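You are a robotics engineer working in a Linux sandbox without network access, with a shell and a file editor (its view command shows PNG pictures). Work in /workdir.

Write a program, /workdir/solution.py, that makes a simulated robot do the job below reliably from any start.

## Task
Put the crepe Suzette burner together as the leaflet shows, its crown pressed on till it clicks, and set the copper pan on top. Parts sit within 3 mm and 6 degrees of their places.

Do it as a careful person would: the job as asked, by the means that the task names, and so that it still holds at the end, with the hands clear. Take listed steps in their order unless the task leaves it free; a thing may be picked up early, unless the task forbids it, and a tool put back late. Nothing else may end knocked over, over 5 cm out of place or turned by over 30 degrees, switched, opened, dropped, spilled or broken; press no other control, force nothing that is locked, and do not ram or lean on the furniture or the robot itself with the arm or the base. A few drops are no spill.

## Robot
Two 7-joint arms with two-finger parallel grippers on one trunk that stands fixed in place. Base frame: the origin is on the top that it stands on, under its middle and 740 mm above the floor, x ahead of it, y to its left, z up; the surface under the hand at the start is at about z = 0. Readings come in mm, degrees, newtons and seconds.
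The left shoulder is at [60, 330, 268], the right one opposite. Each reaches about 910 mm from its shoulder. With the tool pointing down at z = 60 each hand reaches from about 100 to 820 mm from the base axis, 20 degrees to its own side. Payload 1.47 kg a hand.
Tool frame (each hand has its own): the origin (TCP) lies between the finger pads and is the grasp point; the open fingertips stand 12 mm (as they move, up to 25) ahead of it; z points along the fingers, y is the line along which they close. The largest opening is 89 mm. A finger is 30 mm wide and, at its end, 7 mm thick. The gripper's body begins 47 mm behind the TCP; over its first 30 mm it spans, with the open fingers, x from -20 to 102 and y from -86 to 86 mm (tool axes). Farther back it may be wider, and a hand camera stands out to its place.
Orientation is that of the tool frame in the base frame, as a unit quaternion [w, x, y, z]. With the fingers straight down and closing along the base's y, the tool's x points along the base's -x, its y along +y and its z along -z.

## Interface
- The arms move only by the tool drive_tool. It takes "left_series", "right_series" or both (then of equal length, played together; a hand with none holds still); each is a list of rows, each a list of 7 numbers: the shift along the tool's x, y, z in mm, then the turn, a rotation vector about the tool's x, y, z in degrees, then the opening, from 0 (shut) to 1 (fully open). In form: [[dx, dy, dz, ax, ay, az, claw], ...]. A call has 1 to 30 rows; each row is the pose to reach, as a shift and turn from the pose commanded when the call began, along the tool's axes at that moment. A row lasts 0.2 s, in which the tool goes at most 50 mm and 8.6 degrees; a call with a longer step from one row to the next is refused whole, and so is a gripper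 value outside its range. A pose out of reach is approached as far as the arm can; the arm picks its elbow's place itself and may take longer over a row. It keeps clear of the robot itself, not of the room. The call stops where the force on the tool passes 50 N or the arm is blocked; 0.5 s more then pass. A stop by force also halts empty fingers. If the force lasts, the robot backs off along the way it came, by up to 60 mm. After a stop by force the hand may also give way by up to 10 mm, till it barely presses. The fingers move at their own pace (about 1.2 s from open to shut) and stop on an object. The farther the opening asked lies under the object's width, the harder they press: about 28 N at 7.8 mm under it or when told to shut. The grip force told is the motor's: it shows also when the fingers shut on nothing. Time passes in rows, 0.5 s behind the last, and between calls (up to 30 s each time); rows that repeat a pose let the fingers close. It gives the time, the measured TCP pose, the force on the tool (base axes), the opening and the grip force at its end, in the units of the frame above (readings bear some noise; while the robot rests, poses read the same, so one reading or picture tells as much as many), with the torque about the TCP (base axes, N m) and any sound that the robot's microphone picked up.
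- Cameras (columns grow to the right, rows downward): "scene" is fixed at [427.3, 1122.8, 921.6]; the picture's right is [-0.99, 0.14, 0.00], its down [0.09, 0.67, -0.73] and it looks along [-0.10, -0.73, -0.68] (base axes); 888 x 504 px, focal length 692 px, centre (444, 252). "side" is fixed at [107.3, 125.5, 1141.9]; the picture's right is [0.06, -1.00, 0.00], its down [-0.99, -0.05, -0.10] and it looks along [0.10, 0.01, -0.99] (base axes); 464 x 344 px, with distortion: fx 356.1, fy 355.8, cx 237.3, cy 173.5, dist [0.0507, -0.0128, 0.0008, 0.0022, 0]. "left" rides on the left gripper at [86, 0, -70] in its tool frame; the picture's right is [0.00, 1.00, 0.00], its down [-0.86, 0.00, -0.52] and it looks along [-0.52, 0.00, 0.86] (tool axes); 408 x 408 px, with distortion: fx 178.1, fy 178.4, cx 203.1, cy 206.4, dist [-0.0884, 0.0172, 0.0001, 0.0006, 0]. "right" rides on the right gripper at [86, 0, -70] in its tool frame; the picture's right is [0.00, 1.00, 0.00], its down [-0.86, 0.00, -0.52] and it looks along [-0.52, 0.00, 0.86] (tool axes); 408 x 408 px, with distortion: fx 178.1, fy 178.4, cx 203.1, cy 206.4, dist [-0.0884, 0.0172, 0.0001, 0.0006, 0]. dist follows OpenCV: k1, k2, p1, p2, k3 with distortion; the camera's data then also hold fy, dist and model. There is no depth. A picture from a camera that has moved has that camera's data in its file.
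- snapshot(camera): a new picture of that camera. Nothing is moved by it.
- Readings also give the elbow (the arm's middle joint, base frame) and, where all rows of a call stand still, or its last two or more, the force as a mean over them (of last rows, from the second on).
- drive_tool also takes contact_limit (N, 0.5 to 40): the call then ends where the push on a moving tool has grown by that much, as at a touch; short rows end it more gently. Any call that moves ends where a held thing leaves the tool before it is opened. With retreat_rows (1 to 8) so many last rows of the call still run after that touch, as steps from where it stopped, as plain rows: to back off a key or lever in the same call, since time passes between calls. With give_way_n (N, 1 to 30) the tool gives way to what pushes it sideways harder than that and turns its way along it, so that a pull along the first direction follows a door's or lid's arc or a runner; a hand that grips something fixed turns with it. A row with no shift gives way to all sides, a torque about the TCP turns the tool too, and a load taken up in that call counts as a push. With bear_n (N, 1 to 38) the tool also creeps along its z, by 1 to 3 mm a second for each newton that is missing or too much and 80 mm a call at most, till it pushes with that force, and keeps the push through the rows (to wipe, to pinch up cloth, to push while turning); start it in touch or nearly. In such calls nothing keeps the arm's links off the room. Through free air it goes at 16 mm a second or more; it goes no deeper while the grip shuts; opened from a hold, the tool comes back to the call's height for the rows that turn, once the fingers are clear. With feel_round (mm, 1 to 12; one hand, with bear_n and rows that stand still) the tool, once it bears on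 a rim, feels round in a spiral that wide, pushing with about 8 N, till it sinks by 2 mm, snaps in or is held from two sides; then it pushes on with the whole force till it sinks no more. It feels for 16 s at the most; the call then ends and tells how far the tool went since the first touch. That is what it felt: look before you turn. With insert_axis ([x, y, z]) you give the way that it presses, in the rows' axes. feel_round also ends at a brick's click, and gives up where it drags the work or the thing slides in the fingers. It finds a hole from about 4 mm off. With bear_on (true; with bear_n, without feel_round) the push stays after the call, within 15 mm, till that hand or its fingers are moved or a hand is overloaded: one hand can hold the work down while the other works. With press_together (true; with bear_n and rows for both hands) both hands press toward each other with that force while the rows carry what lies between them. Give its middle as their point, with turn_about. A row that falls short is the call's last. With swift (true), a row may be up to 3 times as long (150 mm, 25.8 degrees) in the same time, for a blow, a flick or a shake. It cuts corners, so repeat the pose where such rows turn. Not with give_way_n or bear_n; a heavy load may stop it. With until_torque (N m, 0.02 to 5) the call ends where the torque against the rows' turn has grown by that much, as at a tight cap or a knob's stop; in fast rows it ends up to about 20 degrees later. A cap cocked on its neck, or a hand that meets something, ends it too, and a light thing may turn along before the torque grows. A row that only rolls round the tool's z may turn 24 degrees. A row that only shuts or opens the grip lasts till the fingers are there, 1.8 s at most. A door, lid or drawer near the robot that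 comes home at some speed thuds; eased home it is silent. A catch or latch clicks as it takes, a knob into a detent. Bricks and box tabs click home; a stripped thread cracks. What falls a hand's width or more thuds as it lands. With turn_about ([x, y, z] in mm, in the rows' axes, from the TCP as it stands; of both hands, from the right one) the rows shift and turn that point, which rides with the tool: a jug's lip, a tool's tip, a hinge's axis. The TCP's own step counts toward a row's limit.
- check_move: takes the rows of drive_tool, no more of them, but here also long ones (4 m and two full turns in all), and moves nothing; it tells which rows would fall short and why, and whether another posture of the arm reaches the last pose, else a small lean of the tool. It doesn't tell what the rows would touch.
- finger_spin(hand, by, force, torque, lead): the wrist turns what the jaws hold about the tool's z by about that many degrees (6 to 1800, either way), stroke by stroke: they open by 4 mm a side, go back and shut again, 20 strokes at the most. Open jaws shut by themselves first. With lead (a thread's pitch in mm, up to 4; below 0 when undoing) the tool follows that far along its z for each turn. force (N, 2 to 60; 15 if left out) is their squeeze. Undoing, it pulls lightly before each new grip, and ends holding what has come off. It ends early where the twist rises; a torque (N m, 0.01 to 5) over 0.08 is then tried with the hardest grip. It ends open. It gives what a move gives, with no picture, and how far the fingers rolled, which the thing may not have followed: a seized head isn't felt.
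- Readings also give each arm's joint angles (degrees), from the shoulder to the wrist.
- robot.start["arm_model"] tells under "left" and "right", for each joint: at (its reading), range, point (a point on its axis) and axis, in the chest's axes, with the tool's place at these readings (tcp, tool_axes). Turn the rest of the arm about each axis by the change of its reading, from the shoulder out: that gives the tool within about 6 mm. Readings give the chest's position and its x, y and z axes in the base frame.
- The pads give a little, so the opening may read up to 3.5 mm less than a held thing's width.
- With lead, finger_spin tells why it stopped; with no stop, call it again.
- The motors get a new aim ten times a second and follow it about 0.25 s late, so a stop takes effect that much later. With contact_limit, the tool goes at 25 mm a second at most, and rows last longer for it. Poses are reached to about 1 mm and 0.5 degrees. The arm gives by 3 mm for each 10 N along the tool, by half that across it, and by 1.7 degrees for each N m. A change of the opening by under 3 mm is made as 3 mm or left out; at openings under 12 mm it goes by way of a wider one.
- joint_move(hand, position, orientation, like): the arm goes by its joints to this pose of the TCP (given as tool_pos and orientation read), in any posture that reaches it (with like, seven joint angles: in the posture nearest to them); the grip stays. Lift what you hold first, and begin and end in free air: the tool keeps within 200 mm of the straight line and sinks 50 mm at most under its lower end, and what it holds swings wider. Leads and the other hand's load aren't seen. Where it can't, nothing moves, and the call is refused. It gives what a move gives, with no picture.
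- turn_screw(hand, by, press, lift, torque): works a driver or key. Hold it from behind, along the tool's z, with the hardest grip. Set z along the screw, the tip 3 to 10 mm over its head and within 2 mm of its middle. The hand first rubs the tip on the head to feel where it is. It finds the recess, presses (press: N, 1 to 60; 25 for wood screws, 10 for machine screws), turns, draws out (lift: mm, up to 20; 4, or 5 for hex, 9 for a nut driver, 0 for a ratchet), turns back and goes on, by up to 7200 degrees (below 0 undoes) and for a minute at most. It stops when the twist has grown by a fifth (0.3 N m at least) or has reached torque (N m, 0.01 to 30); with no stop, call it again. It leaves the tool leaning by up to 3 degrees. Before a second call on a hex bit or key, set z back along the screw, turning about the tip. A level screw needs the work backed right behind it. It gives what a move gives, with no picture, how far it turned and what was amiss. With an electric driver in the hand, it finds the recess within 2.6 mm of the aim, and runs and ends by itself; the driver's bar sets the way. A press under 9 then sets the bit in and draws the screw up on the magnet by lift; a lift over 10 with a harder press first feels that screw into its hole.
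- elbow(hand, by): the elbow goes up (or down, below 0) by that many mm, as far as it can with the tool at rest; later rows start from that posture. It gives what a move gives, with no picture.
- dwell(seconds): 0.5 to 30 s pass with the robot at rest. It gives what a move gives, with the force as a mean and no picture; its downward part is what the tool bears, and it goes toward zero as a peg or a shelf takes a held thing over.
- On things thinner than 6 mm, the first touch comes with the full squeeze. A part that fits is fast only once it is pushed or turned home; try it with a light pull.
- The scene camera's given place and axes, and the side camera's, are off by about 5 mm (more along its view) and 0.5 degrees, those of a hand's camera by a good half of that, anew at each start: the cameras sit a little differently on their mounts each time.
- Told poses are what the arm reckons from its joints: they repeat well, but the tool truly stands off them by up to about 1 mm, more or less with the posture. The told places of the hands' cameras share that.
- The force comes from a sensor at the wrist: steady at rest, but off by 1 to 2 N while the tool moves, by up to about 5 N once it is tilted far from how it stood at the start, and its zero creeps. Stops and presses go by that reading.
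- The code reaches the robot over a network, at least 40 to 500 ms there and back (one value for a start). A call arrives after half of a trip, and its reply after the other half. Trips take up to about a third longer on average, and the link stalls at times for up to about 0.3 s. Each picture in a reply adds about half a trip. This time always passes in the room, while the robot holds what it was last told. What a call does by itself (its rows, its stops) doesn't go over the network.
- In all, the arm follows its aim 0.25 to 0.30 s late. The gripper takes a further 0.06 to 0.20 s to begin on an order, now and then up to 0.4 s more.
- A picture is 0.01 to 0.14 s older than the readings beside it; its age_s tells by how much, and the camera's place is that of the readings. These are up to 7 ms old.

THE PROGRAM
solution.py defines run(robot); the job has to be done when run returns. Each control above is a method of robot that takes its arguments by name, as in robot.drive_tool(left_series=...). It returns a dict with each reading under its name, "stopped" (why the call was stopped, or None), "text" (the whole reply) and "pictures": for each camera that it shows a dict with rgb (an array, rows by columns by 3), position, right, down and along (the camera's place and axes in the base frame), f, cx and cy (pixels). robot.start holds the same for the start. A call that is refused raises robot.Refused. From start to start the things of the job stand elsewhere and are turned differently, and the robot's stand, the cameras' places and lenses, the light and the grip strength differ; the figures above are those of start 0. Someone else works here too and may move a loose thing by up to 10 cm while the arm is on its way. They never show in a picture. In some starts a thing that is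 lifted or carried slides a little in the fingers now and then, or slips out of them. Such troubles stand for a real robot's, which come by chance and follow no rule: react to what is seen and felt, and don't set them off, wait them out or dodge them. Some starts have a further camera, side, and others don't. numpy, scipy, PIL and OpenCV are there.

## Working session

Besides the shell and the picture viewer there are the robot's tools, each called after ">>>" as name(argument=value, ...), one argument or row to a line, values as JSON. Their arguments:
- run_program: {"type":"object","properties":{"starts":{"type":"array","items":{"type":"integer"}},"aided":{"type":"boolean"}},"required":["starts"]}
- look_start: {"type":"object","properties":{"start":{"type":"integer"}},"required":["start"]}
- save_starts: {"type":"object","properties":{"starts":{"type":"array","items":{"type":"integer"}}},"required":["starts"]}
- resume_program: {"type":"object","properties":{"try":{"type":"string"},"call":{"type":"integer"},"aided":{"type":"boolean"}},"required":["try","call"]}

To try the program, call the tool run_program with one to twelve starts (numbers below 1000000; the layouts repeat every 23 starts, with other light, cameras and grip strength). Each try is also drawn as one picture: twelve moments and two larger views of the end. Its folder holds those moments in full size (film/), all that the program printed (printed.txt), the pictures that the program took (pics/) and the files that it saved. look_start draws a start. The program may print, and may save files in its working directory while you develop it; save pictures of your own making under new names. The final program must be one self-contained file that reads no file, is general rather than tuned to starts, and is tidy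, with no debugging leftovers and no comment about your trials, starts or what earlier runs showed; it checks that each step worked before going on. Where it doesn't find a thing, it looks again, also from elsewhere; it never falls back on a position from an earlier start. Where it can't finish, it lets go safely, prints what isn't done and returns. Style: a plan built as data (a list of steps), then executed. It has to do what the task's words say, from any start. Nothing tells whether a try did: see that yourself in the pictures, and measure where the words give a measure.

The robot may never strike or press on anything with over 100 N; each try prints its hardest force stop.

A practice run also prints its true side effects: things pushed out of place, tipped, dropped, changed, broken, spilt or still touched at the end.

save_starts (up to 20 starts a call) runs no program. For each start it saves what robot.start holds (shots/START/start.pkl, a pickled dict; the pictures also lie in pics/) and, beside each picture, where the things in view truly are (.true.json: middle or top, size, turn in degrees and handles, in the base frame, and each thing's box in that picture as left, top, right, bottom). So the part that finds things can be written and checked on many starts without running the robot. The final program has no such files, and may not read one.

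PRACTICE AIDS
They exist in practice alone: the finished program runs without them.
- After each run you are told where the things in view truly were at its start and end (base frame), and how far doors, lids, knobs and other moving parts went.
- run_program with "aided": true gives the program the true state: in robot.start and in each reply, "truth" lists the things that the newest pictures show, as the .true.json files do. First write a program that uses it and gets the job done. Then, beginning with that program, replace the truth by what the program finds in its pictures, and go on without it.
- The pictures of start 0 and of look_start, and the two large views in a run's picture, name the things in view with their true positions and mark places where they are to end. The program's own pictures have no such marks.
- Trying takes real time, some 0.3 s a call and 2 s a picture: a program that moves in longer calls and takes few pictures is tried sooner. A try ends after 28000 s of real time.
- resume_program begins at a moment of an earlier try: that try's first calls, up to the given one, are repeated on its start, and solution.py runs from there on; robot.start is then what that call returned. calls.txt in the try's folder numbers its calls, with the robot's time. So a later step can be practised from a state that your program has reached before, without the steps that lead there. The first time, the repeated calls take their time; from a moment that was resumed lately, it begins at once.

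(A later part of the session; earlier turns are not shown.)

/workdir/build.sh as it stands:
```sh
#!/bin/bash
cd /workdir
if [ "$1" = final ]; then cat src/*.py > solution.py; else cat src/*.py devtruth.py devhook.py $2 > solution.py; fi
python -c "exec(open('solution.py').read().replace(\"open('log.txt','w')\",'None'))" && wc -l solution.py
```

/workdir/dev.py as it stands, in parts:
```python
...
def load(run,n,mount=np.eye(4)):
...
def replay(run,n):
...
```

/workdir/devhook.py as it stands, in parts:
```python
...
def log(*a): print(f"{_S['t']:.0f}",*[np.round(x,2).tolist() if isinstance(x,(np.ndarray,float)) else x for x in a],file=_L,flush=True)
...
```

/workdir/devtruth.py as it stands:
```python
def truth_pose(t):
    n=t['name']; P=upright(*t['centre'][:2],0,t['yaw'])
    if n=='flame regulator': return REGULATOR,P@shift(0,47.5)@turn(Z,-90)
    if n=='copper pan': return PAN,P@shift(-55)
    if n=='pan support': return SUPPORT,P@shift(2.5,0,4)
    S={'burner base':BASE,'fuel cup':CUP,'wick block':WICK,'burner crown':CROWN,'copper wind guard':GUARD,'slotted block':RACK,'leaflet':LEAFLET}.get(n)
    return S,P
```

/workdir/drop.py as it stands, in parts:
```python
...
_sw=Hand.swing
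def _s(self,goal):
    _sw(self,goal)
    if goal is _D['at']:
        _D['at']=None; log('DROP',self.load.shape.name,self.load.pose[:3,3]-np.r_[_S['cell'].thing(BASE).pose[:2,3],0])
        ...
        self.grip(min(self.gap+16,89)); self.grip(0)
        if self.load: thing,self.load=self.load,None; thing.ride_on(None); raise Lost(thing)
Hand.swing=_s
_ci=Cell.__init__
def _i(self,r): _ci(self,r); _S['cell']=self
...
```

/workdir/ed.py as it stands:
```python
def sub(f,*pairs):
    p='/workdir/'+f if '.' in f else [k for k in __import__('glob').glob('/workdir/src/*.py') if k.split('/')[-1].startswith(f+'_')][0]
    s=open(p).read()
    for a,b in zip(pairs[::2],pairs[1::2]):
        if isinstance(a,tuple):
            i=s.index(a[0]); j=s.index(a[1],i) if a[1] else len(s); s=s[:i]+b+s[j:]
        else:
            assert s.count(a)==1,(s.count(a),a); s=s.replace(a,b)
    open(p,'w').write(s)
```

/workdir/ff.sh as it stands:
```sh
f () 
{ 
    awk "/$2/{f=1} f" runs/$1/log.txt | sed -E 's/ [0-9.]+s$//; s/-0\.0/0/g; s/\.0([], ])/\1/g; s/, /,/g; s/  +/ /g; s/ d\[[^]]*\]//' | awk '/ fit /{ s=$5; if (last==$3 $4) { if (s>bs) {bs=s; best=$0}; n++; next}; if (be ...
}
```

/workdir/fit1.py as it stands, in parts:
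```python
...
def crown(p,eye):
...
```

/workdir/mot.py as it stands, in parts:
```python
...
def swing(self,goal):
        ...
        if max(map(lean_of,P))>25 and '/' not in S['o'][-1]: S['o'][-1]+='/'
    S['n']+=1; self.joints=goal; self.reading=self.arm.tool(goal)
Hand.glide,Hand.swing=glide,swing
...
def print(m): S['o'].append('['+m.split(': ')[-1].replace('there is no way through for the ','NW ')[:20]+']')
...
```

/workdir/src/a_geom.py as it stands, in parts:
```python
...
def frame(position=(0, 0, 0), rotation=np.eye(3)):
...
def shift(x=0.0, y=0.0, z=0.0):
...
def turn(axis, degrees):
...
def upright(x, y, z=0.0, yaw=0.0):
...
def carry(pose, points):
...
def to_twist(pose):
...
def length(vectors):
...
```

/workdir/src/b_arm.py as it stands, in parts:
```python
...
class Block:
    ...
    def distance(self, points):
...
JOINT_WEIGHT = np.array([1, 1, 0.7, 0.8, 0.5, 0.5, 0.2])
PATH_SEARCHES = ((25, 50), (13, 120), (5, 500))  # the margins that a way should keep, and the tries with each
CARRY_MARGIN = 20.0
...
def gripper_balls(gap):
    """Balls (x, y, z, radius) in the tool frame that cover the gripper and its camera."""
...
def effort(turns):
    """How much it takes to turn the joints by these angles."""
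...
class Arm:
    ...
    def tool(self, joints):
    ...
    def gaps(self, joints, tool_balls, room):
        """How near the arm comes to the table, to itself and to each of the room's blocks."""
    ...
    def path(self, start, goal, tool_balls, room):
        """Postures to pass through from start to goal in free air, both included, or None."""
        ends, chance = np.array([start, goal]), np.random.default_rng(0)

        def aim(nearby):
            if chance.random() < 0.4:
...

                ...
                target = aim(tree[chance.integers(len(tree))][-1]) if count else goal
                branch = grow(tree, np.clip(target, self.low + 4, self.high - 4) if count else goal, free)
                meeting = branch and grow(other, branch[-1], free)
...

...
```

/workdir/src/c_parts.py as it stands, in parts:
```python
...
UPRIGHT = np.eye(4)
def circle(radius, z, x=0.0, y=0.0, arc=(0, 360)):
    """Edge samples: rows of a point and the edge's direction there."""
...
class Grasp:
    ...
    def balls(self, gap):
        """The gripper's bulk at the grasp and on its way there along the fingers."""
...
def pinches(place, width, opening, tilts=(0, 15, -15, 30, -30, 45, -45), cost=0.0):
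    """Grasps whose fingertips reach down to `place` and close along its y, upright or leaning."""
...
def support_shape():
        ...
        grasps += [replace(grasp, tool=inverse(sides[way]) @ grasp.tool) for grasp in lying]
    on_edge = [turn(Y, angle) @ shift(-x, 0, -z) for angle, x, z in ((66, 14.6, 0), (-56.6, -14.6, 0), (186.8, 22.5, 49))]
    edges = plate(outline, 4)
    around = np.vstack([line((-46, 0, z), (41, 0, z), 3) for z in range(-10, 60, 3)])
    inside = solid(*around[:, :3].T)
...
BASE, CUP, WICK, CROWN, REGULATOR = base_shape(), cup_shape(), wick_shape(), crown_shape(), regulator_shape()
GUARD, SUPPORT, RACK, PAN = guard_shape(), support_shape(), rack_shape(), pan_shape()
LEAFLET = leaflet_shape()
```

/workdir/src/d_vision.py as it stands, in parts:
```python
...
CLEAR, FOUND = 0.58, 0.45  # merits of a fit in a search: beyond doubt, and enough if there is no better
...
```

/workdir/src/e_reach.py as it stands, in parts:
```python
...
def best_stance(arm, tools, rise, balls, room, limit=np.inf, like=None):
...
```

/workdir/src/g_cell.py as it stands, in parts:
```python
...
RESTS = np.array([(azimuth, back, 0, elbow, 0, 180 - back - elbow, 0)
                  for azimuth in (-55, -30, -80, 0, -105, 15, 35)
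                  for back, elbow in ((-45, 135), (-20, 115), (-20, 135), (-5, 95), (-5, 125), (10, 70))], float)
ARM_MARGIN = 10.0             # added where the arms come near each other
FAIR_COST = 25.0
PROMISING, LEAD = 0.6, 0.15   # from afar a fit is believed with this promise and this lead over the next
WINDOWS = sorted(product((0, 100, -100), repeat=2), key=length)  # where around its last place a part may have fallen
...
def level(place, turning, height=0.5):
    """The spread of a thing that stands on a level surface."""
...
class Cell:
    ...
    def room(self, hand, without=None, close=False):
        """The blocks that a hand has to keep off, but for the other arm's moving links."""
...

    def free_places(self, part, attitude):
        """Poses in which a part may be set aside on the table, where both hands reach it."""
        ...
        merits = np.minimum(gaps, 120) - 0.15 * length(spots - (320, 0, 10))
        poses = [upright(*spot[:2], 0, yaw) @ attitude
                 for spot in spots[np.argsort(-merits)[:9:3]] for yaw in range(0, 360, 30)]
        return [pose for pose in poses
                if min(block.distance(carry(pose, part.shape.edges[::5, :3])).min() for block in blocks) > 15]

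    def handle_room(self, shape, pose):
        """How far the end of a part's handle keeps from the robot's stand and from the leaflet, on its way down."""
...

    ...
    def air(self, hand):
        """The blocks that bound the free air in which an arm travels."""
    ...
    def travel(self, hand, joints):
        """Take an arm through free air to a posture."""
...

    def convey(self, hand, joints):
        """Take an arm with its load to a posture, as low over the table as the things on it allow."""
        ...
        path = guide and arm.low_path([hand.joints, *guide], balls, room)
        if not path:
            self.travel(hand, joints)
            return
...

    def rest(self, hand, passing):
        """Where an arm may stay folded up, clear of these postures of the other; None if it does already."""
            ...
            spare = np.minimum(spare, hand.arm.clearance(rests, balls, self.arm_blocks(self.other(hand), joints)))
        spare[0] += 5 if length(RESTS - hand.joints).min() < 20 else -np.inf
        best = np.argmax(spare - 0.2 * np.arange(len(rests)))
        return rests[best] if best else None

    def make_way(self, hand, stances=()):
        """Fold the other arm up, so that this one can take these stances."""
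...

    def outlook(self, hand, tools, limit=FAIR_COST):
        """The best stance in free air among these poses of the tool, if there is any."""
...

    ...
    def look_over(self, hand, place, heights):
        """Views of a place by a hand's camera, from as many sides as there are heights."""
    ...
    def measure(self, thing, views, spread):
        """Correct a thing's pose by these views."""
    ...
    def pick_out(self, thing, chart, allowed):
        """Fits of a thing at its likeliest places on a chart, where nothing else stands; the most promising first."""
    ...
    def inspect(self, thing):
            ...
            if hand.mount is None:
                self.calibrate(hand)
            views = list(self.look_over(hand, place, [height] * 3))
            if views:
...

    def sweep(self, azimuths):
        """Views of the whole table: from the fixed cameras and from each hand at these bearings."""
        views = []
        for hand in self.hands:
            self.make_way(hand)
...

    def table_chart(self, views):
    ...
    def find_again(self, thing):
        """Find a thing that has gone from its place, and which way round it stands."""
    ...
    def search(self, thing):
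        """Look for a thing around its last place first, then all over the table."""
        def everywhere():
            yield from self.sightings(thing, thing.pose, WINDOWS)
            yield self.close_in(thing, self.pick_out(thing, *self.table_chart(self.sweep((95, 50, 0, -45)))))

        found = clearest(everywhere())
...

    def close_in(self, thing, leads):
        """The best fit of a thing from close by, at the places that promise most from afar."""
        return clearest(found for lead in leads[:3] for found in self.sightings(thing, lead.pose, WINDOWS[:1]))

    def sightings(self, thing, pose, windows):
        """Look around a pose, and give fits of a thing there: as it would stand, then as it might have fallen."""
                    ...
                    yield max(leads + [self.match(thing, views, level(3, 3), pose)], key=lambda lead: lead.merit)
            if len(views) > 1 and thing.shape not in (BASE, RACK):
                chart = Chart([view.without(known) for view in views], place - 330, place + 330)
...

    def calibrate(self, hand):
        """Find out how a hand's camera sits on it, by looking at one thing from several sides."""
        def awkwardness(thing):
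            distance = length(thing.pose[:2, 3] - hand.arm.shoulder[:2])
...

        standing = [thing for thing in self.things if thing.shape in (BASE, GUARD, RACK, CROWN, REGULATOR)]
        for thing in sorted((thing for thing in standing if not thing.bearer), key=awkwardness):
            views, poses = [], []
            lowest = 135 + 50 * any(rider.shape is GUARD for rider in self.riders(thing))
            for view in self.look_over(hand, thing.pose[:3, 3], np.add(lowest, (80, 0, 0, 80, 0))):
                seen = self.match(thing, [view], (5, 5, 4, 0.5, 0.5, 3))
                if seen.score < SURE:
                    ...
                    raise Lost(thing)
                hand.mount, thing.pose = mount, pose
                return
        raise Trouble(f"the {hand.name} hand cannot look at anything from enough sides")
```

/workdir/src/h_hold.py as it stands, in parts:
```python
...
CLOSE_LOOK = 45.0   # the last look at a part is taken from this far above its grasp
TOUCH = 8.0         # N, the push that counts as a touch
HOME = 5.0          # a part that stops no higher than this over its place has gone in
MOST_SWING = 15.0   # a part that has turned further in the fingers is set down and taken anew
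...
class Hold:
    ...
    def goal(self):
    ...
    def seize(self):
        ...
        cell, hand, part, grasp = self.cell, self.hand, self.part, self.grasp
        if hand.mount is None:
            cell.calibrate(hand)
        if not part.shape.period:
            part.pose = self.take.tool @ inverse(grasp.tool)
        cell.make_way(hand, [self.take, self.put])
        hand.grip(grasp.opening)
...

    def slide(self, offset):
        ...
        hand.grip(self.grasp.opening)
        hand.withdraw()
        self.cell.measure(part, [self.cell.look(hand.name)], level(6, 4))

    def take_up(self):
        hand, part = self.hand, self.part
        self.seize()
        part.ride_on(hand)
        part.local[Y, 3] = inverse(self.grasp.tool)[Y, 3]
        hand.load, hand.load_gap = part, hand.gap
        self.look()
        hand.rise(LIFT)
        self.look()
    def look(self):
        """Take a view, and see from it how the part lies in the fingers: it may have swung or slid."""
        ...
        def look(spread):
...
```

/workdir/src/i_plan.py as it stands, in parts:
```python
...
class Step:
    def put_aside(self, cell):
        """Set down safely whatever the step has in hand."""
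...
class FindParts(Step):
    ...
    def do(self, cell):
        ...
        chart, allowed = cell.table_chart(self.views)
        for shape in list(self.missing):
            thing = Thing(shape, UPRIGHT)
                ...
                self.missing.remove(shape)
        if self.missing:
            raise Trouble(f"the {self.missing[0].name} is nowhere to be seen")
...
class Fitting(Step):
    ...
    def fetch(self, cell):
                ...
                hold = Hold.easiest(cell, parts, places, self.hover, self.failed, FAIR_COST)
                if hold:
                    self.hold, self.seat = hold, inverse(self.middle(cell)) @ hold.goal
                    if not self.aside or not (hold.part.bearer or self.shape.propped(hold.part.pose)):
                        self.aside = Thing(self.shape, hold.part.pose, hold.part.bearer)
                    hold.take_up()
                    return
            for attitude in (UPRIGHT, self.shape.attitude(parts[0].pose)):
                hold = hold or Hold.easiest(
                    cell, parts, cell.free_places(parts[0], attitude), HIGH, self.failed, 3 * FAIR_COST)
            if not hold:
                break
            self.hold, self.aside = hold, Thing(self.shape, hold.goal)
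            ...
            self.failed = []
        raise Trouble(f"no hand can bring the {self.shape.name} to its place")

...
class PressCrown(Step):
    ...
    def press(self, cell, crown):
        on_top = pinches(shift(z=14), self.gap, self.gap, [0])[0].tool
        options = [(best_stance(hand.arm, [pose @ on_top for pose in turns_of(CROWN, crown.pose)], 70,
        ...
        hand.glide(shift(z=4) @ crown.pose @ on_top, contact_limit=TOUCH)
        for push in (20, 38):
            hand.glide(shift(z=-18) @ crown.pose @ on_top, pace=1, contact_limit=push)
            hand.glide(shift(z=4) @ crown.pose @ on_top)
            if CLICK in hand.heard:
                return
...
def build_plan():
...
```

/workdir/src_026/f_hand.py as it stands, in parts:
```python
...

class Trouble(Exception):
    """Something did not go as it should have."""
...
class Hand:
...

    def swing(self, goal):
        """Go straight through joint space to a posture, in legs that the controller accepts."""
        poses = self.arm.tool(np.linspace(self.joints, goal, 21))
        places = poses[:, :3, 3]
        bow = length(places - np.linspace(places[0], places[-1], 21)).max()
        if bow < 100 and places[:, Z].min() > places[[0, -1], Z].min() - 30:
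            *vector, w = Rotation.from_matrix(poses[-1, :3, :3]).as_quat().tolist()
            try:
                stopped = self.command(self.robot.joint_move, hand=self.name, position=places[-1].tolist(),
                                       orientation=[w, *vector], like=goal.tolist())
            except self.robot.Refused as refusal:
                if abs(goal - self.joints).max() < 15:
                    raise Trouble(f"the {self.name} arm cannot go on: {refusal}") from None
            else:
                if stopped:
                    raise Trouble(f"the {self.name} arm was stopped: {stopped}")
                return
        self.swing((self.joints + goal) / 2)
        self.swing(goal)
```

```bash
cd /workdir && cp -r src src_027 && python - <<'E'
from ed import sub
sub('c','''    on_edge = [turn(Y, angle) @ shift(-x, 0, -z) for angle, x, z in ((66, 14.6, 0), (-56.6, -14.6, 0), (186.8, 22.5, 49))]
''','''    on_edge = [turn(Y, angle) @ shift(-x, 0, -z)
               for angle, x, z in ((66, 14.6, 0), (-56.6, -14.6, 0), (186.8, 22.5, 49))]
''')
sub('b','np.clip(target, self.low + 4, self.high - 4)','np.clip(target, self.low + 20, self.high - 20)')
sub('f',('    def swing(self, goal):',None),'''    def swing(self, goal):
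        """Go straight through joint space, in legs that the controller accepts. Tells whether it took this posture."""
        poses = self.arm.tool(np.linspace(self.joints, goal, 21))
        places = poses[:, :3, 3]
        bow = length(places - np.linspace(places[0], places[-1], 21)).max()
        if bow < 100 and places[:, Z].min() > places[[0, -1], Z].min() - 30:
            *vector, w = Rotation.from_matrix(poses[-1, :3, :3]).as_quat().tolist()
            try:
                stopped = self.command(self.robot.joint_move, hand=self.name, position=places[-1].tolist(),
                                       orientation=[w, *vector], like=goal.tolist())
            except self.robot.Refused as refusal:
                if abs(goal - self.joints).max() < 15:
                    raise Trouble(f"the {self.name} arm cannot go on: {refusal}") from None
            else:
                if stopped:
                    raise Trouble(f"the {self.name} arm was stopped: {stopped}")
                return effort(self.joints - goal) < OTHER_POSTURE
        return self.swing((self.joints + goal) / 2) and self.swing(goal)

    def follow(self, path):
        """Pass through these postures into the free air. Tells whether the arm has kept to them."""
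        kept = all(self.swing(posture) for posture in path[1:])
        if kept:
            self.free_height = self.pose[Z, 3]
        return kept
''','''class Trouble(Exception):''','''OTHER_POSTURE = 40.0  # joints that lie further than this from those asked for belong to another posture


class Trouble(Exception):''')
sub('g',('        hand.withdraw()\n        path = hand.arm.path(hand.joints, joints','    def convey'),'''        hand.withdraw()
        hand.free_height = 0.0
        for _ in range(4):
            path = hand.arm.path(hand.joints, joints, hand.balls(), self.air(hand))
            if path is None:
                break
            if hand.follow(path):
                return
        raise Trouble(f"there is no way through for the {hand.name} arm")

''',('        if not path:\n            self.travel(hand, joints)','    def rest'),'''        if path:
            hand.free_height = max(hand.free_height, arm.tool(joints)[Z, 3])
        if not (path and hand.follow(path)):
            self.travel(hand, joints)

''','''            if hand.mount is None:
                self.calibrate(hand)
            views = list(''','''            self.calibrate(hand)
            views = list(''',
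'''            yield self.close_in(thing, self.pick_out(thing, *self.table_chart(self.sweep((95, 50, 0, -45)))))
''','''            leads = self.pick_out(thing, *self.table_chart(self.sweep((95, 50, 0, -45))))
            yield self.close_in(thing, leads, WINDOWS[:1])
''',
'def close_in(self, thing, leads):','def close_in(self, thing, leads, windows=()):',
'self.sightings(thing, lead.pose, WINDOWS[:1]))','self.sightings(thing, lead.pose, windows))',
'''            views = []
            for view in self.look_over(hand, place, (240, 240, 300)):''','''            self.calibrate(hand, thing)
            views = []
            for view in self.look_over(hand, place, (240, 240, 300)):''',
'if len(views) > 1 and thing.shape not in (BASE, RACK):','if len(views) > 1 and windows and thing.shape not in (BASE, RACK):',
'''    def calibrate(self, hand):
        """Find out how a hand's camera sits on it, by looking at one thing from several sides."""
''','''    def calibrate(self, hand, astray=None):
        """Find out how a hand's camera sits on it, unless that is known, by looking at one thing from all sides."""
''',
('        standing = [thing for thing in self.things if','            views, poses = [], []'),'''        standing = [thing for thing in self.things if thing.shape in (BASE, GUARD, RACK, CROWN, REGULATOR)
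                    and not thing.bearer and thing is not astray]
        for thing in sorted(standing, key=awkwardness):
            if hand.mount is not None:
                break
''',
'''                hand.mount, thing.pose = mount, pose
                return
        raise Trouble(f"the {hand.name} hand cannot look at anything from enough sides")
''','''                hand.mount, thing.pose = mount, pose
''')
sub('h','''        if hand.mount is None:
            cell.calibrate(hand)
''','''        cell.calibrate(hand)
        if hand.mount is None:
            raise Trouble(f"the {hand.name} hand cannot look at anything from enough sides")
''')
sub('i',('        for shape in list(self.missing):','        if self.missing:'),'''        for closely in (False, False, True):
            for shape in list(self.missing):
                thing = Thing(shape, UPRIGHT)
                found, rival, *_ = leads = cell.pick_out(thing, chart, allowed)
                sure = found.promise > max(PROMISING, rival.promise + LEAD)
                if closely and not sure:
                    found = cell.close_in(thing, leads)
                    sure = found.merit > FOUND
                if sure:
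                    cell.things.append(Thing(shape, found.pose))
                    self.missing.remove(shape)
''')
sub('mot.py',"S['n']+=1; self.joints=goal; self.reading=self.arm.tool(goal)","S['n']+=1; self.joints=goal; self.reading=self.arm.tool(goal); return True")
sub('drop.py',"    _sw(self,goal)\n","    r=_sw(self,goal)\n","raise Lost(thing)\n","raise Lost(thing)\n    return r\n")
E
cat dev.py; ls runs/ | tail -12; ls runs/027* | head
```

```text
import pickle,time,sys,glob,os
exec(''.join(open(f).read() for f in sorted(glob.glob('src/[a-e]_*.py'))+['devtruth.py']))
from show_truth import truth
from geo import save,grid
from meas import pack
np.set_printoptions(suppress=True,linewidth=200,precision=2)
ST0=pickle.load(open('shots/0/start.pkl','rb')); ARMS={h:Arm(h,ST0) for h in('left','right')}
FIXED=np.vstack([b.balls() for b in POLE+ARMS['left'].column+ARMS['right'].column])
def start_view(st,cam):
    B=[FIXED]
    for h,a in ARMS.items():
        c,r=a.balls(st[h+'_joint angles'],gripper_balls(89)); b=np.c_[c,r]; B.append(b[:10] if h==cam else b)
    return View(st['pictures'][cam],np.eye(4),np.vstack(B),ARMS[cam].tool(st[cam+'_joint angles']) if cam in ARMS else None)
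def load(run,n,mount=np.eye(4)):
    p=pickle.load(open(f'runs/{run}/{n}.pkl','rb')); v=View(p,mount,FIXED,p['tool'],p['gap']); v.p=p
    v.hand=min(ARMS,key=lambda h:length(ARMS[h].tool(p['joints'])[:3,3]-p['tool'][:3,3])); return v
def draw(v,items,zoom=2,crop=True,label=''):
    im=cv2.resize((255*np.clip(v.rgb/215.,0,1)**.75).astype(np.uint8),None,fx=zoom,fy=zoom,interpolation=cv2.INTER_CUBIC); U=[]
    for shape,pose,screens in items:
        E=v.visible(shape,pose,screens)
        if len(E)<2: continue
        uv,st=v.project(inverse(v.pose)@pose,E); n=st[:,::-1]*(1,-1)/length(st)[:,None]; o,d=v.seek(uv,n,1.25); U.append(uv)
        for q,ok in zip(uv,(d>0)&(abs(o)<.6)): cv2.circle(im,np.int32(((q+.5)*zoom-.5)*16),9,(0,255,0) if ok else (255,0,0),-1,cv2.LINE_AA,4)
    if crop and U:
        U=np.vstack(U); lo=np.maximum((U.min(0)-12)*zoom,0).astype(int); hi=((U.max(0)+12)*zoom).astype(int); im=np.ascontiguousarray(im[lo[1]:hi[1],lo[0]:hi[0]])
    cv2.putText(im,label,(2,12),0,.45,(255,0,255),1); return im
def err(shape,P,T):
    d=to_twist(inverse(T)@P)
    if shape.period==0: d=np.r_[P[:3,3]-T[:3,3],lean_of(P),0,0]
    else: d[5]=wrap(d[5],shape.period)
    return d.round(1)
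exec(''.join(open(f).read() for f in sorted(glob.glob('src/[f-i]_*.py'))))
SH={s.name:s for s in (BASE,CUP,WICK,CROWN,REGULATOR,GUARD,SUPPORT,RACK,PAN,LEAFLET)}
class Fake:
    start=ST0
def replay(run,n):
    p=pickle.load(open(f'runs/{run}/v{n}.pkl','rb')); c=Cell(Fake)
    for h,(q,g) in zip(c.hands,p['arms']):
        h.joints,h.gap,h.reading=q,g,h.arm.tool(q)
        if h.name==p['camera']: h.reading=p["tool"]; h.mount=p['mount']
    for name,P,b in p['things']: c.things.append(Thing(SH[name],P))
    for t,(name,P,b) in zip(c.things,p['things']):
        if b=='hand': h=min(c.hands,key=lambda h:length((h.pose-P)[:3,3])); h.load=t; t.ride_on(h)
        elif b: t.ride_on(c.thing(SH[b]))
    v=c.view(p['camera'],p); v.p=p; return c,v
def true_of(v,shape,near=None):
    T=[(P,t) for t in v.p['truth'] for S,P in [truth_pose(t)] if S is shape]
    return T[0][0] if near is None else min(T,key=lambda k:length((k[0]-near)[:2,3]))[0]
026_start32
026_start33
026_start34
026_start40
027_start27
027_start30
027_start33
027_start34
027_start35
027_start36
027_start37
027_start38
runs/027_start27:
calls.txt
film
film.png
log.txt
pics
printed.txt
solution.py
v1.pkl
v10.pkl
```

```bash
cd /workdir && . ./ff.sh; for s in 36 37; do ls runs/027_start$s/v*.pkl | wc -l; grep -n "PRINT\|choice\|DROP" runs/027_start$s/log.txt | tail -22; done; cat > t1.py <<'E'
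exec(open('dev.py').read())
for run in ('027_start36','027_start37'):
    n=len(glob.glob(f'runs/{run}/v*.pkl')); c,v=replay(run,n)
    for t in c.things: print(t.shape.name,to_twist(t.pose).round(0),t.bearer and t.bearer.shape.name)
E
python t1.py
```

```text
97
535:394 --- choice left cost 8.39 grasp 0 tilt 0.0
565:418 DROP pan support [-146.96, 293.06, 44.33]
568:421 PRINT set pan support 1 in its notch: the pan support is not where it was
650:485 --- choice left cost 5.77 grasp 11 tilt 30.0
680:508 PRINT set pan support 1 in its notch: the pan support is not where it was
699:529 --- no choice
700:529 --- no choice
701:529 --- no choice
702:529 PRINT set pan support 1 in its notch: no hand can bring the pan support to its place
703:529 --- no choice
704:529 --- no choice
705:529 --- no choice
706:529 PRINT set pan support 1 in its notch: no hand can bring the pan support to its place
707:529 --- no choice
708:529 --- no choice
709:529 --- no choice
710:529 PRINT set pan support 1 in its notch: no hand can bring the pan support to its place
711:529 --- no choice
712:529 --- no choice
713:529 --- no choice
714:529 PRINT set pan support 1 in its notch: no hand can bring the pan support to its place
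717:540 PRINT Not done: set pan support 1 in its notch; set pan support 2 in its notch; set pan support 3 in its notch; set the pan on top; take the hands away
135
1164:850 PRINT set pan support 1 in its notch: no hand can bring the pan support to its place
1165:850 --- no choice
1166:850 --- no choice
1167:850 --- no choice
1168:850 PRINT set pan support 1 in its notch: no hand can bring the pan support to its place
1169:850 --- no choice
1170:850 --- no choice
1171:850 --- no choice
1172:850 PRINT set pan support 1 in its notch: no hand can bring the pan support to its place
1173:850 --- no choice
1174:850 --- no choice
1175:850 --- no choice
1176:850 PRINT set pan support 1 in its notch: no hand can bring the pan support to its place
1177:850 --- no choice
1178:850 --- no choice
1179:850 --- no choice
1180:850 PRINT set pan support 1 in its notch: no hand can bring the pan support to its place
1181:850 --- no choice
1182:850 --- no choice
1183:850 --- no choice
1184:850 PRINT set pan support 1 in its notch: no hand can bring the pan support to its place
1187:860 PRINT Not done: set pan support 1 in its notch; set pan support 2 in its notch; set pan support 3 in its notch; set the pan on top; take the hands away
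leaflet [573. 107.   3.  -0.   0. -45.] None
burner base [ 262. -211.    1.   -0.    0. -176.] None
copper pan [ 577. -326.   -0.   -0.    0.   99.] None
wind guard [ 262. -211.   17.   -0.    0. -176.] burner base
slotted block [104. 152.   0.   0.   0. -39.] None
burner crown [ 262. -211.   51.    0.    0.   19.] burner base
wick block [ 263. -212.   29.   -0.    0.  -56.] burner base
flame regulator [ 263. -212.   66.    0.    0.   94.] burner base
fuel cup [ 262. -212.   25.   -0.    0. -101.] burner base
pan support [ 209. -113.    4.   49.   94.   94.] None
pan support [105. 151.   4.   0.   0. -39.] slotted block
pan support [133. 186.   4.   0.   0. -39.] slotted block
leaflet [619. 113.   6.   0.  -0. -89.] None
burner base [166.  57.  -0.   0.  -0.  95.] None
copper pan [ 417. -272.   -1.    0.    0.  -89.] None
wind guard [166.  57.  16.   0.  -0.  95.] burner base
slotted block [283. 422.  -0.  -0.  -0. -79.] None
burner crown [166.  57.  50.   0.  -0. -55.] burner base
wick block [166.  57.  28.   0.   0. -55.] burner base
flame regulator [166.  57.  64.   0.   0.   5.] burner base
fuel cup [166.  57.  24.   0.   0. -25.] burner base
pan support [239. 412.   3.  -0.  -0. -79.] slotted block
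pan support [283. 421.   4.  -0.  -0. -78.] slotted block
pan support [ 367.  128.   46.   30. -171.    2.] None
```

```bash
cd /workdir && cat rs.py; tail -5 runs/027_start36/calls.txt; tail -5 runs/027_start37/calls.txt; tail -12 runs/027_start36/log.txt | cut -c1-200; grep -n "no choice" runs/027_start37/log.txt | head -2; tail -4 runs/027_start37/log.txt | cut -c1-200
```

```text
import sys,re,glob
# rs.py RUNPREFIX : one-line-per-event summary
for d in sorted(glob.glob(f'runs/{sys.argv[1]}*'),key=lambda d:int(d.split('start')[1])):
    L=open(d+'/log.txt').read().split('\n'); o=[]; tries=0; step=''
    for i,l in enumerate(L):
        if ' ===== ' in l: tries=0; step=l.split('===== ')[1]
        if 'STOP stopped in row' in l: tries+=1
        if 'left the tool' in l or 'thud' in l: o.append('SLIP@'+l.split()[0]+l[l.index('['):l.index(']')+1].replace(' ',''))
        if ' DROP ' in l: o.append('DROP:'+l.split('DROP ')[1].split(' [')[0].split()[-1])
        if 'REFUSED' in l: o.append('R')
        if 'Traceback' in l: o.append('CRASH '+L[-3][-100:])
        if ' DONE ' in l:
            e=re.search(r'err\[(\S+) (\S+) z(\S+)/(\S+) y(\S+) t',l); w=l.split()[2][:3]
            o.append(f"{w}{tries if tries!=1 else ''}"+(f"!{e[1]},{e[2]}" if e and max(abs(float(e[1])),abs(float(e[2])))>1.8 else '')+('*' if 'snap' in l else ''))
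    print(d[5:],*o)
270 523.6 s snapshot
271 529.2 s joint_move
272 529.3 s snapshot
273 537.7 s joint_move
274 539.8 s joint_move
343 845.3 s snapshot
344 850.5 s joint_move
345 850.6 s snapshot
346 858.6 s joint_move
347 860.5 s joint_move
529 PRINT set pan support 1 in its notch: no hand can bring the pan support to its place
529 --- no choice
529 --- no choice
529 --- no choice
529 PRINT set pan support 1 in its notch: no hand can bring the pan support to its place
529 --- no choice
529 --- no choice
529 --- no choice
529 PRINT set pan support 1 in its notch: no hand can bring the pan support to its place
538 joint l [378.3, 114.7, 270.3] F [0.0, -0.0, -1.0] gap 0.0 q [32, -18, 2, 128, 0, 70, -65] dq 0.7  
540 joint l [308.5, 329.8, 342.0] F [0.0, 0.0, -1.0] gap 0.0 q [0, -45, 0, 135, 0, 90, 0] dq 0.3  
540 PRINT Not done: set pan support 1 in its notch; set pan support 2 in its notch; set pan support 3 in its notch; set the pan on top; take the hands away
1161:850 --- no choice
1162:850 --- no choice
850 PRINT set pan support 1 in its notch: no hand can bring the pan support to its place
859 joint l [388.7, 424.2, 246.8] F [-0.0, 0.0, 0.0] gap 0.0 q [-9, -29, -1, 142, -11, 63, -54] dq 0.95  
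860 joint l [203.1, 533.8, 342.8] F [0.0, -0.0, 0.0] gap 0.0 q [-53, -45, -1, 135, -1, 90, 1] dq 1.6  
860 PRINT Not done: set pan support 1 in its notch; set pan support 2 in its notch; set pan support 3 in its notch; set the pan on top; take the hands away
```

```bash
cd /workdir && python - <<'E'
from ed import sub
sub('g',('    def free_places(self','        poses = [upright(*spot[:2]'),'''    def gaps(self, part, points):
        """How far these points keep from everything but this part."""
        blocks = self.room(self.hands[0], part) + self.hands[0].arm.pedestal
        return np.min([block.distance(points) for block in blocks], 0)

    def openness(self, part, spots):
        """How good these spots on the table are for a part: clear of all else, and near to both hands."""
        return np.minimum(self.gaps(part, spots), 120) - 0.15 * length(spots[:, :2] - (320, 0))

    def free_places(self, part, attitude):
        """Poses in which a part may be set aside on the table."""
        spots = np.array([(x, y, 10) for x in range(200, 561, 30) for y in range(-300, 301, 30)])
        merits = self.openness(part, spots)
''',('        return [pose for pose in poses\n','    def handle_room'),'''        return [pose for pose in poses if self.gaps(part, carry(pose, part.shape.edges[::5, :3])).min() > 15]

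''','''    def outlook(self''','''    def reach_over(self, part, top, gap):
        """Bring the fingertips of the handier hand over a point on a part. Gives the hand and its pose in touch."""
        tools = [pinches(upright(*top, yaw), gap, gap, [0])[0].tool for yaw in range(0, 360, 15)]
        options = [(best_stance(hand.arm, tools, 70, gripper_balls(gap), self.room(hand, part, close=True),
                                like=hand.joints), hand) for hand in self.hands if hand.mount is not None]
        options = [(found, hand) for found, hand in options if found]
        if not options:
            raise Trouble(f"no hand can reach the {part.shape.name}")
        found, hand = min(options, key=lambda option: option[0].cost)
        self.make_way(hand, [found])
        hand.grip(gap)
        self.travel(hand, found.joints)
        return hand, found.tool

    def draw_out(self, part):
        """Put the fingertips on a part that cannot be grasped as it lies, and draw it towards the open table."""
        points = carry(part.pose, part.shape.edges[:, :3])
        top = np.r_[points.mean(0)[:2], points[:, Z].max()]
        ways = circle(50, 0)[:, :3]
        way = ways[np.argmax(self.openness(part, (*top[:2], 10) + ways) + 0.3 * abs(ways @ part.pose[:3, Y]))]
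        hand, touching = self.reach_over(part, top, 0)
        hand.glide(shift(z=8) @ touching, contact_limit=TOUCH)
        hand.glide(shift(z=-top[Z]) @ touching, pace=2, contact_limit=TOUCH / 2)
        hand.glide(frame(way) @ hand.pose, pace=3, bear_n=TOUCH / 2)
        hand.withdraw()
        part.pose = frame(way) @ part.pose
        self.find_again(part)

    def outlook(self''','''ARM_MARGIN = 10.0 ''','''TOUCH = 8.0                   # N, the push that counts as a touch
ARM_MARGIN = 10.0 ''')
sub('h','''TOUCH = 8.0         # N, the push that counts as a touch
''','')
sub('i',('        on_top = pinches(shift(z=14)','        for push in'),'''        top = carry(crown.pose, (0, 0, 14))
        hand, touching = cell.reach_over(crown, top, self.gap)
        cell.measure(crown.bearer, [cell.look(hand.name)], level(3, 2))
        touching = frame(carry(crown.pose, (0, 0, 14)) - top) @ touching
        hand.glide(shift(z=4) @ touching, contact_limit=TOUCH)
''','''            hand.glide(shift(z=-18) @ crown.pose @ on_top, pace=1, contact_limit=push)
            hand.glide(shift(z=4) @ crown.pose @ on_top)
''','''            hand.glide(shift(z=-18) @ touching, pace=1, contact_limit=push)
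            hand.glide(shift(z=4) @ touching)
''',('            if not hold:\n                break','        raise Trouble(f"no hand can bring'),'''            if hold:
                self.hold, self.aside = hold, Thing(self.shape, hold.goal)
                hold.take_up()
                self.put_aside(cell)
            elif not parts[0].bearer:
                cell.draw_out(parts[0])
            self.failed = []
''')
E
cat > mkres.py <<'E'
# mkres.py RUN N : harness that restores the cell from a saved view and goes on with the plan
import pickle,sys,glob,numpy as np
run,n=sys.argv[1],int(sys.argv[2]); p=pickle.load(open(f'runs/{run}/v{n}.pkl','rb')); M={}
for k in range(1,n+1):
    q=pickle.load(open(f'runs/{run}/v{k}.pkl','rb'))
    if q['tool'] is not None and not np.allclose(q['mount'],np.eye(4)): M[q['camera']]=np.round(q['mount'],5).tolist()
st=pickle.load(open('shots/0/start.pkl','rb'))
AM={h:{k:np.asarray(v).tolist() for k,v in m.items()} for h,m in st['arm_model'].items()}
T=[(a,np.round(P,5).tolist(),b) for a,P,b in p['things']]
open('res.py','w').write(f'''
_AM={AM}; _M={M}; _T={T}
def _run(robot):
    robot.start=dict(robot.start,arm_model=_AM,pictures=dict(scene=0)); c=Cell(robot); SH={{s.name:s for s in (BASE,CUP,WICK,CROWN,REGULATOR,GUARD,SUPPORT,RACK,PAN,LEAFLET)}}
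    c.things=[Thing(SH[a],np.array(P)) for a,P,b in _T]
    for t,(a,P,b) in zip(c.things,_T):
        if b and b!='hand': t.ride_on(c.thing(SH[b])); t.fitted=b=='burner base'
    for h in c.hands: h.mount=np.array(_M[h.name]) if h.name in _M else None; h.opening=h.gap
    plan=build_plan(); F=[i for i,s in enumerate(plan) if isinstance(s,Fitting)]
    for s in plan[F[sum(t.fitted for t in c.things)]:][:{sys.argv[3] if len(sys.argv)>3 else 1}]:
        if not carry_out(s,c): break
''')
E
python mkres.py 027_start36 97 && ./build.sh dev res.py
```

```text
2318 solution.py
```

>>> resume_program(
  try="027_start36",
  call=274,
  aided=true,
)

```text
start 36: the program ran to its end; ended at 614 s after 41 calls; force stops 1, the hardest at 50 N; side effects: none; picture: runs/028_start36/film.png
truly, at the start (base frame, mm): burner base middle [263.0, -211.0, 36.0], turned -176.0 degrees; fuel cup middle [-22.0, -180.0, 18.0], turned 42.0 degrees; wick block middle [61.0, -117.0, 27.0], turned -118.0 degrees; flame regulator middle [343.0, 27.0, 8.0], turned -3.0 degrees; copper wind guard middle [487.0, -135.0, 42.0], turned -141.0 degrees; pan support middle [75.0, 118.0, 29.0], turned -39.0 degrees; pan support middle [104.0, 153.0, 29.0], turned -39.0 degrees; pan support middle [132.0, 188.0, 29.0], turned -39.0 degrees; copper pan middle [622.0, -350.0, 22.0], turned -32.0 degrees; burner crown middle [174.0, 288.0, 7.0], turned 6.0 degrees; leaflet middle [572.0, 100.0, 133.0], turned -46.0 degrees
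truly, at the end (base frame, mm): burner base middle [263.0, -211.0, 36.0], turned -176.0 degrees; fuel cup middle [263.0, -211.0, 42.0], turned 149.0 degrees; wick block middle [264.0, -212.0, 55.0], turned -130.0 degrees; flame regulator middle [261.0, -164.0, 72.0], turned -176.0 degrees; copper wind guard middle [263.0, -211.0, 58.0], turned -176.0 degrees; pan support middle [231.0, -101.0, 4.0], turned 125.0 degrees; pan support middle [268.0, -267.0, 95.0], turned -87.0 degrees; pan support middle [132.0, 188.0, 29.0], turned -39.0 degrees; copper pan middle [622.0, -350.0, 22.0], turned -32.0 degrees; burner crown middle [263.0, -211.0, 57.0], turned 71.0 degrees; bag of sugar middle [167.0, 549.0, 69.0], turned -55.0 degrees; slotted block middle [105.0, 151.0, 8.0], turned -39.0 degrees; leaflet middle [572.0, 100.0, 133.0], turned -46.0 degrees
```

```bash
cd /workdir && . ./ff.sh; f 028_start36 '=====' | cut -c1-170 | head -60; cat runs/028_start36/printed.txt | head
```

```text
540 ===== set pan support 1 in its notch
540 --- choice right cost 7.4 grasp 8 tilt 15.0
546 joint l [264.4,252.2,503.9] F [0,1,-2] gap 0 q [57,-48,-7,110,159,-75,2] dq 158.32 
548 joint l [247,385.5,845.1] F [2,-1,-1] gap 0 q [36,-64,-5,101,139,-21,15] dq 2.38 
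552 joint l [-206.8,379.9,980.4] F [2,-2,3] gap 0 q [-18,-72,-22,95,139,57,44] dq 31.61 
554 joint l [-9.8,414.4,962.4] F [2,-1,0] gap 0 q [-53,-57,-28,100,112,69,46] dq 10.09 
556 joint l [20,587.9,831.4] F [2,-1,-1] gap 0 q [-72,-48,-30,102,74,67,42] dq 4.28 
558 joint l [-161.7,656.6,624.2] F [1,-1,-1] gap 0 q [-95,-38,-35,106,37,69,42] dq 0.17 
560 joint l [-357.4,478.8,438.9] F [0,0,0] gap 0 q [-117,-28,-40,110,0,70,43] dq 1.74 
562 joint l [-54,753,213.3] F [0,0,-1] gap 0 q [-101,-5,-4,125,0,60,0] dq 3.6 
563 drive r [420.6,-233.5,361.7] F [0,0,0] gap 22.1 
565 joint r [335.4,25.9,264.6] F [0,0,0] gap 22.1 q [39,-8,10,120,8,64,55] dq 0.69 
567 joint r [88.4,164.1,167.3] F [0,0,0] gap 22.1 q [54,4,29,126,16,43,111] dq 10.08 
567 fit block v[1] s0.88 e578 err[-0.6 -0.3 z0.5/0 y0.1 t0.0/0] x1
571 drive r [89.8,165.1,101.6] F [0,0,0] gap 22.1 
571 fit support v[2] s0.87 e81 err[-1.3 -0.2 z4.1/4 y0.2 t0.0/0] x1
571 fit support v[1,2] s0.83 e171 err[-1.3 -0.2 z4.0/4 y0.2 t0.0/0] x1
574 drive r [88.8,165.2,56.4] F [0,0,0] gap 22.1 
576 drive r [88.9,164.8,56.3] F [0,0,1] gap 7.5 
576 fit support v[3] s0.68 e33 err[-0.3 -0.6 z4.9/4 y0.5 t0.4/0] x6
576 held z 4.33 off [-0.1,0,0,0.1,0.1,-0.3]
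578 drive r [88.5,164.7,84.1] F [0,0,-1] gap 7.5 
578 fit support v[4] s0.72 e64 err[-0.9 0.2 z31.9/32 y0.3 t0.5/0] x6
578 held z 32.06 off [-0.1,0.1,0,0.2,0.1,-0.3]
580 drive r [89.4,164.9,166.8] F [0,0,-1] gap 7.5 
583 joint r [430.9,-216,269.3] F [0,0,-1] gap 7.5 q [0,-20,14,130,7,67,56] dq 0.45 
585 joint r [202,-532.4,342.5] F [0,0,-1] gap 7.5 q [-54,-45,-1,135,-1,90,1] dq 1.4 
588 joint l [-2.9,586,371.3] F [0,0,-1] gap 0 q [-86,-49,-17,133,-1,87,65] dq 0.54 
591 joint l [170,362.3,349.2] F [0,0,0] gap 0 q [-32,-60,-2,138,8,115,-17] dq 1.3 
592 joint l [308.2,329.8,342.6] F [0,0,-1] gap 0 q [0,-45,0,135,0,90,0] dq 0.2 
595 joint r [191.8,-505.1,219.1] F [0,0,-1] gap 7.5 q [-53,-37,-1,149,0,83,4] dq 0.53 
597 joint r [193.4,-470.4,99.2] F [0,0,-1] gap 7.5 q [-49,-33,-1,168,3,60,13] dq 0.62 
598 joint r [213.8,-440.6,68.9] F [0,0,-1] gap 7.5 q [-42,-29,3,171,8,52,14] dq 0.74 
600 joint r [266.6,-363.2,68.8] F [0,0,-1] gap 7.5 q [-14,-33,-8,176,14,44,58] dq 0.59 
601 joint r [269.3,-276.8,174.2] F [0,0,-1] gap 7.5 q [1,-55,-2,168,15,68,83] dq 1.3 
602 joint r [265.2,-248.8,183.9] F [0,0,-1] gap 7.5 q [11,-56,-4,167,13,68,91] dq 0.83 
602 fit support v[5] s0.70 e61 err[-0.4 2.8 z128.9/128 y0.4 t3.9/3] x6
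602 held z 129.73 off [0.6,0,0.7,0.1,-2.8,-0.2]
602 fit base v[5] s0.77 e895 err[-0.4 -0.3 z0.5/0 y0 t0.1/0] x1
605 drive r [265.9,-248.7,161] F [0,0,-1] gap 7.5 
605 fit support v[6] s0.66 e57 err[-0.6 0.3 z107.6/107 y0.1 t1.1/1] x6
605 held z 107.8 off [0.6,0,0.7,0,-2.8,-0.2]
605 fit base v[6] s0.77 e806 err[-0.5 -0.1 z0.6/0 y-0.1 t0.0/0] x1
609 drive r [266.9,-247.4,123.1] F [0,0,0] gap 7.5 STOP stopped in row 16 (right hand): the force on the tool change 
609 fit support v[7] s0.70 e46 err[-0.5 0.7 z69.9/70 y0.4 t0.2/0] x6
609 held z 70.06 off [0.6,-0.1,0.7,0,-2.8,-0.1]
611 drive r [267,-247.4,123.1] F [0,0,0] gap 20.1 
612 drive r [266.7,-247.2,168.1] F [0,0,0] gap 20.1 
614 drive r [266.1,-247.3,218.1] F [0,0,0] gap 20.1 
614 fit base v[8,9] s0.72 e2215 err[-0.5 -0.2 z0.7/0 y0.1 t0.1/0] x1
614 fit support v[8,9] s0.57 e131 err[-1.5 -0.6 z70.6/70 y0.3 t1.3/0] x3
614 DONE support [0.8,0.9,-0.1,0,0,-0.7] err[-0.5 -0.7 z70.6/70 y0.4 t0.0/0] 
```

```bash
cd /workdir && python - <<'E'
exec(open('dev.py').read())
print(ARMS['left'].low,ARMS['left'].high)
import re
rows=[]
for f in glob.glob('runs/02[3-8]*/log.txt'):
    for l in open(f):
        m=re.search(r'joint . .* q \[(.*?)\] dq ([\d.]+)',l)
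        if m: rows.append([*map(int,m[1].split(',')),float(m[2])])
R=np.array(rows); print(len(R)); print(R[R[:,7]>45].astype(int))
for j in range(7): print(j,np.percentile(R[:,j],[0.5,2,50,98,99.5]))
E
```

```text
[-150. -116. -175.   -3. -175.  -95. -175.] [150. 118. 175. 181. 175. 178. 175.]
4250
[[ 57 -48  -7 110 159 -75   2 158]
 [ 56 -49  -7 110 160 -75   1 158]
 [ 62 -16  -5 138  23  72  -1  45]
 [-30  32   3  71   5  74 120  56]
 [ 16 -69   2 126  -9 112  41  58]
 [ 82 -53  12  91  14 136 110  88]
 [ 55 -49  -2 110 162 -78   1 166]]
0 [-97.27 -56.     7.    75.    84.  ]
1 [-62.   -55.   -18.    42.    49.76]
2 [-30. -18.   2.  23.  35.]
3 [ 54.    61.98 135.   167.   173.  ]
4 [-43.75 -22.     0.    38.    73.51]
5 [-20.    28.98  71.    99.   115.76]
6 [-157.75 -146.      1.    138.02  154.  ]
```

```bash
cd /workdir && python - <<'E'
from ed import sub
sub('b','np.clip(target, self.low + 20, self.high - 20)','np.clip(target, low, high)',
'''        ends, chance = np.array([start, goal]), np.random.default_rng(0)
''','''        ends, chance = np.array([start, goal]), np.random.default_rng(0)
        low, high = np.min([*ends, EASY_JOINTS[0]], 0), np.max([*ends, EASY_JOINTS[1]], 0)
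''','PATH_SEARCHES = ','''EASY_JOINTS = ((-130, -95, -60, 30, -80, 10, -100), (130, 95, 60, 165, 80, 150, 100))  # where detours may lead
PATH_SEARCHES = ''')
sub('g','''        spare[0] += 5 if length(RESTS - hand.joints).min() < 20 else -np.inf
''','''        spare[0] += (60 if spare[0] > 25 else 5) if length(RESTS - hand.joints).min() < 20 else -np.inf
''')
sub('mkres.py',"    for s in plan[F[","    loose=[t for t in c.things if t.shape is SUPPORT and not t.bearer]\n    if loose: c.things=[t for t in c.things if t.shape is not SUPPORT or t.fitted or not t.bearer]\n    for s in plan[F[")
E
python mkres.py 027_start36 97 && ./build.sh dev res.py
```

```text
2322 solution.py
```

>>> resume_program(
  try="027_start36",
  call=274,
  aided=true,
)

```text
start 36: the program ran to its end; ended at 540 s after 0 calls; force stops 0; side effects: none; picture: runs/029_start36/film.png
truly, at the start (base frame, mm): burner base middle [263.0, -211.0, 36.0], turned -176.0 degrees; fuel cup middle [-22.0, -180.0, 18.0], turned 42.0 degrees; wick block middle [61.0, -117.0, 27.0], turned -118.0 degrees; flame regulator middle [343.0, 27.0, 8.0], turned -3.0 degrees; copper wind guard middle [487.0, -135.0, 42.0], turned -141.0 degrees; pan support middle [75.0, 118.0, 29.0], turned -39.0 degrees; pan support middle [104.0, 153.0, 29.0], turned -39.0 degrees; pan support middle [132.0, 188.0, 29.0], turned -39.0 degrees; copper pan middle [622.0, -350.0, 22.0], turned -32.0 degrees; burner crown middle [174.0, 288.0, 7.0], turned 6.0 degrees; leaflet middle [572.0, 100.0, 133.0], turned -46.0 degrees
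truly, at the end (base frame, mm): burner base middle [263.0, -211.0, 36.0], turned -176.0 degrees; wick block middle [264.0, -212.0, 55.0], turned -130.0 degrees; flame regulator middle [261.0, -164.0, 72.0], turned -176.0 degrees; copper wind guard middle [263.0, -211.0, 58.0], turned -176.0 degrees; pan support middle [231.0, -101.0, 4.0], turned 125.0 degrees; pan support middle [104.0, 153.0, 29.0], turned -39.0 degrees; pan support middle [132.0, 188.0, 29.0], turned -39.0 degrees; copper pan middle [622.0, -350.0, 22.0], turned -32.0 degrees; burner crown middle [263.0, -211.0, 57.0], turned 71.0 degrees; bag of sugar middle [167.0, 549.0, 69.0], turned -55.0 degrees; slotted block middle [105.0, 152.0, 8.0], turned -39.0 degrees; leaflet middle [572.0, 100.0, 133.0], turned -46.0 degrees
set pan support 1 in its notch: no hand can reach the pan support
set pan support 1 in its notch: no hand can reach the pan support
set pan support 1 in its notch: no hand can reach the pan support
set pan support 1 in its notch: no hand can reach the pan support
set pan support 1 in its notch: no hand can reach the pan support
set pan support 1 in its notch: no hand can reach the pan support
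set pan support 1 in its notch: no hand can reach the pan support
```

```bash
cd /workdir && . ./ff.sh; f 029_start36 '=====' | cut -c1-150 | head -70; python mkres.py 027_start37 135 && ./build.sh dev res.py
```

```text
540 ===== set pan support 1 in its notch
540 --- no choice
540 --- no choice
540 --- no choice
540 PRINT set pan support 1 in its notch: no hand can reach the pan support
540 --- no choice
540 --- no choice
540 --- no choice
540 PRINT set pan support 1 in its notch: no hand can reach the pan support
540 --- no choice
540 --- no choice
540 --- no choice
540 PRINT set pan support 1 in its notch: no hand can reach the pan support
540 --- no choice
540 --- no choice
540 --- no choice
540 PRINT set pan support 1 in its notch: no hand can reach the pan support
540 --- no choice
540 --- no choice
540 --- no choice
540 PRINT set pan support 1 in its notch: no hand can reach the pan support
540 --- no choice
540 --- no choice
540 --- no choice
540 PRINT set pan support 1 in its notch: no hand can reach the pan support
540 --- no choice
540 --- no choice
540 --- no choice
540 PRINT set pan support 1 in its notch: no hand can reach the pan support
2322 solution.py
```

>>> resume_program(
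  try="027_start37",
  call=347,
  aided=true,
)

```text
start 37: the program ran to its end; ended at 943 s after 53 calls; force stops 0; side effects: none; picture: runs/030_start37/film.png
truly, at the start (base frame, mm): burner base middle [166.0, 57.0, 36.0], turned 95.0 degrees; fuel cup middle [184.0, 534.0, 18.0], turned -131.0 degrees; wick block middle [441.0, 298.0, 27.0], turned 12.0 degrees; flame regulator middle [286.0, 284.0, 8.0], turned 113.0 degrees; copper wind guard middle [184.0, -175.0, 42.0], turned -146.0 degrees; pan support middle [238.0, 415.0, 29.0], turned -79.0 degrees; pan support middle [282.0, 423.0, 29.0], turned -79.0 degrees; pan support middle [326.0, 432.0, 29.0], turned -79.0 degrees; copper pan middle [415.0, -330.0, 22.0], turned -89.0 degrees; burner crown middle [411.0, 179.0, 7.0], turned 117.0 degrees; leaflet middle [621.0, 115.0, 133.0], turned -88.0 degrees; slotted block middle [282.0, 421.0, 8.0], turned -79.0 degrees; can of fruit middle [657.0, -420.0, 58.0], turned -96.0 degrees
truly, at the end (base frame, mm): burner base middle [166.0, 57.0, 36.0], turned 95.0 degrees; fuel cup middle [165.0, 56.0, 42.0], turned 145.0 degrees; wick block middle [166.0, 57.0, 55.0], turned -28.0 degrees; flame regulator middle [213.0, 60.0, 72.0], turned 94.0 degrees; copper wind guard middle [166.0, 57.0, 58.0], turned 95.0 degrees; pan support middle [238.0, 415.0, 29.0], turned -79.0 degrees; pan support middle [282.0, 423.0, 29.0], turned -79.0 degrees; pan support middle [110.0, 51.0, 95.0], turned -175.0 degrees; copper pan middle [415.0, -330.0, 22.0], turned -89.0 degrees; burner crown middle [165.0, 56.0, 57.0], turned 92.0 degrees; slotted block middle [282.0, 421.0, 8.0], turned -79.0 degrees
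```

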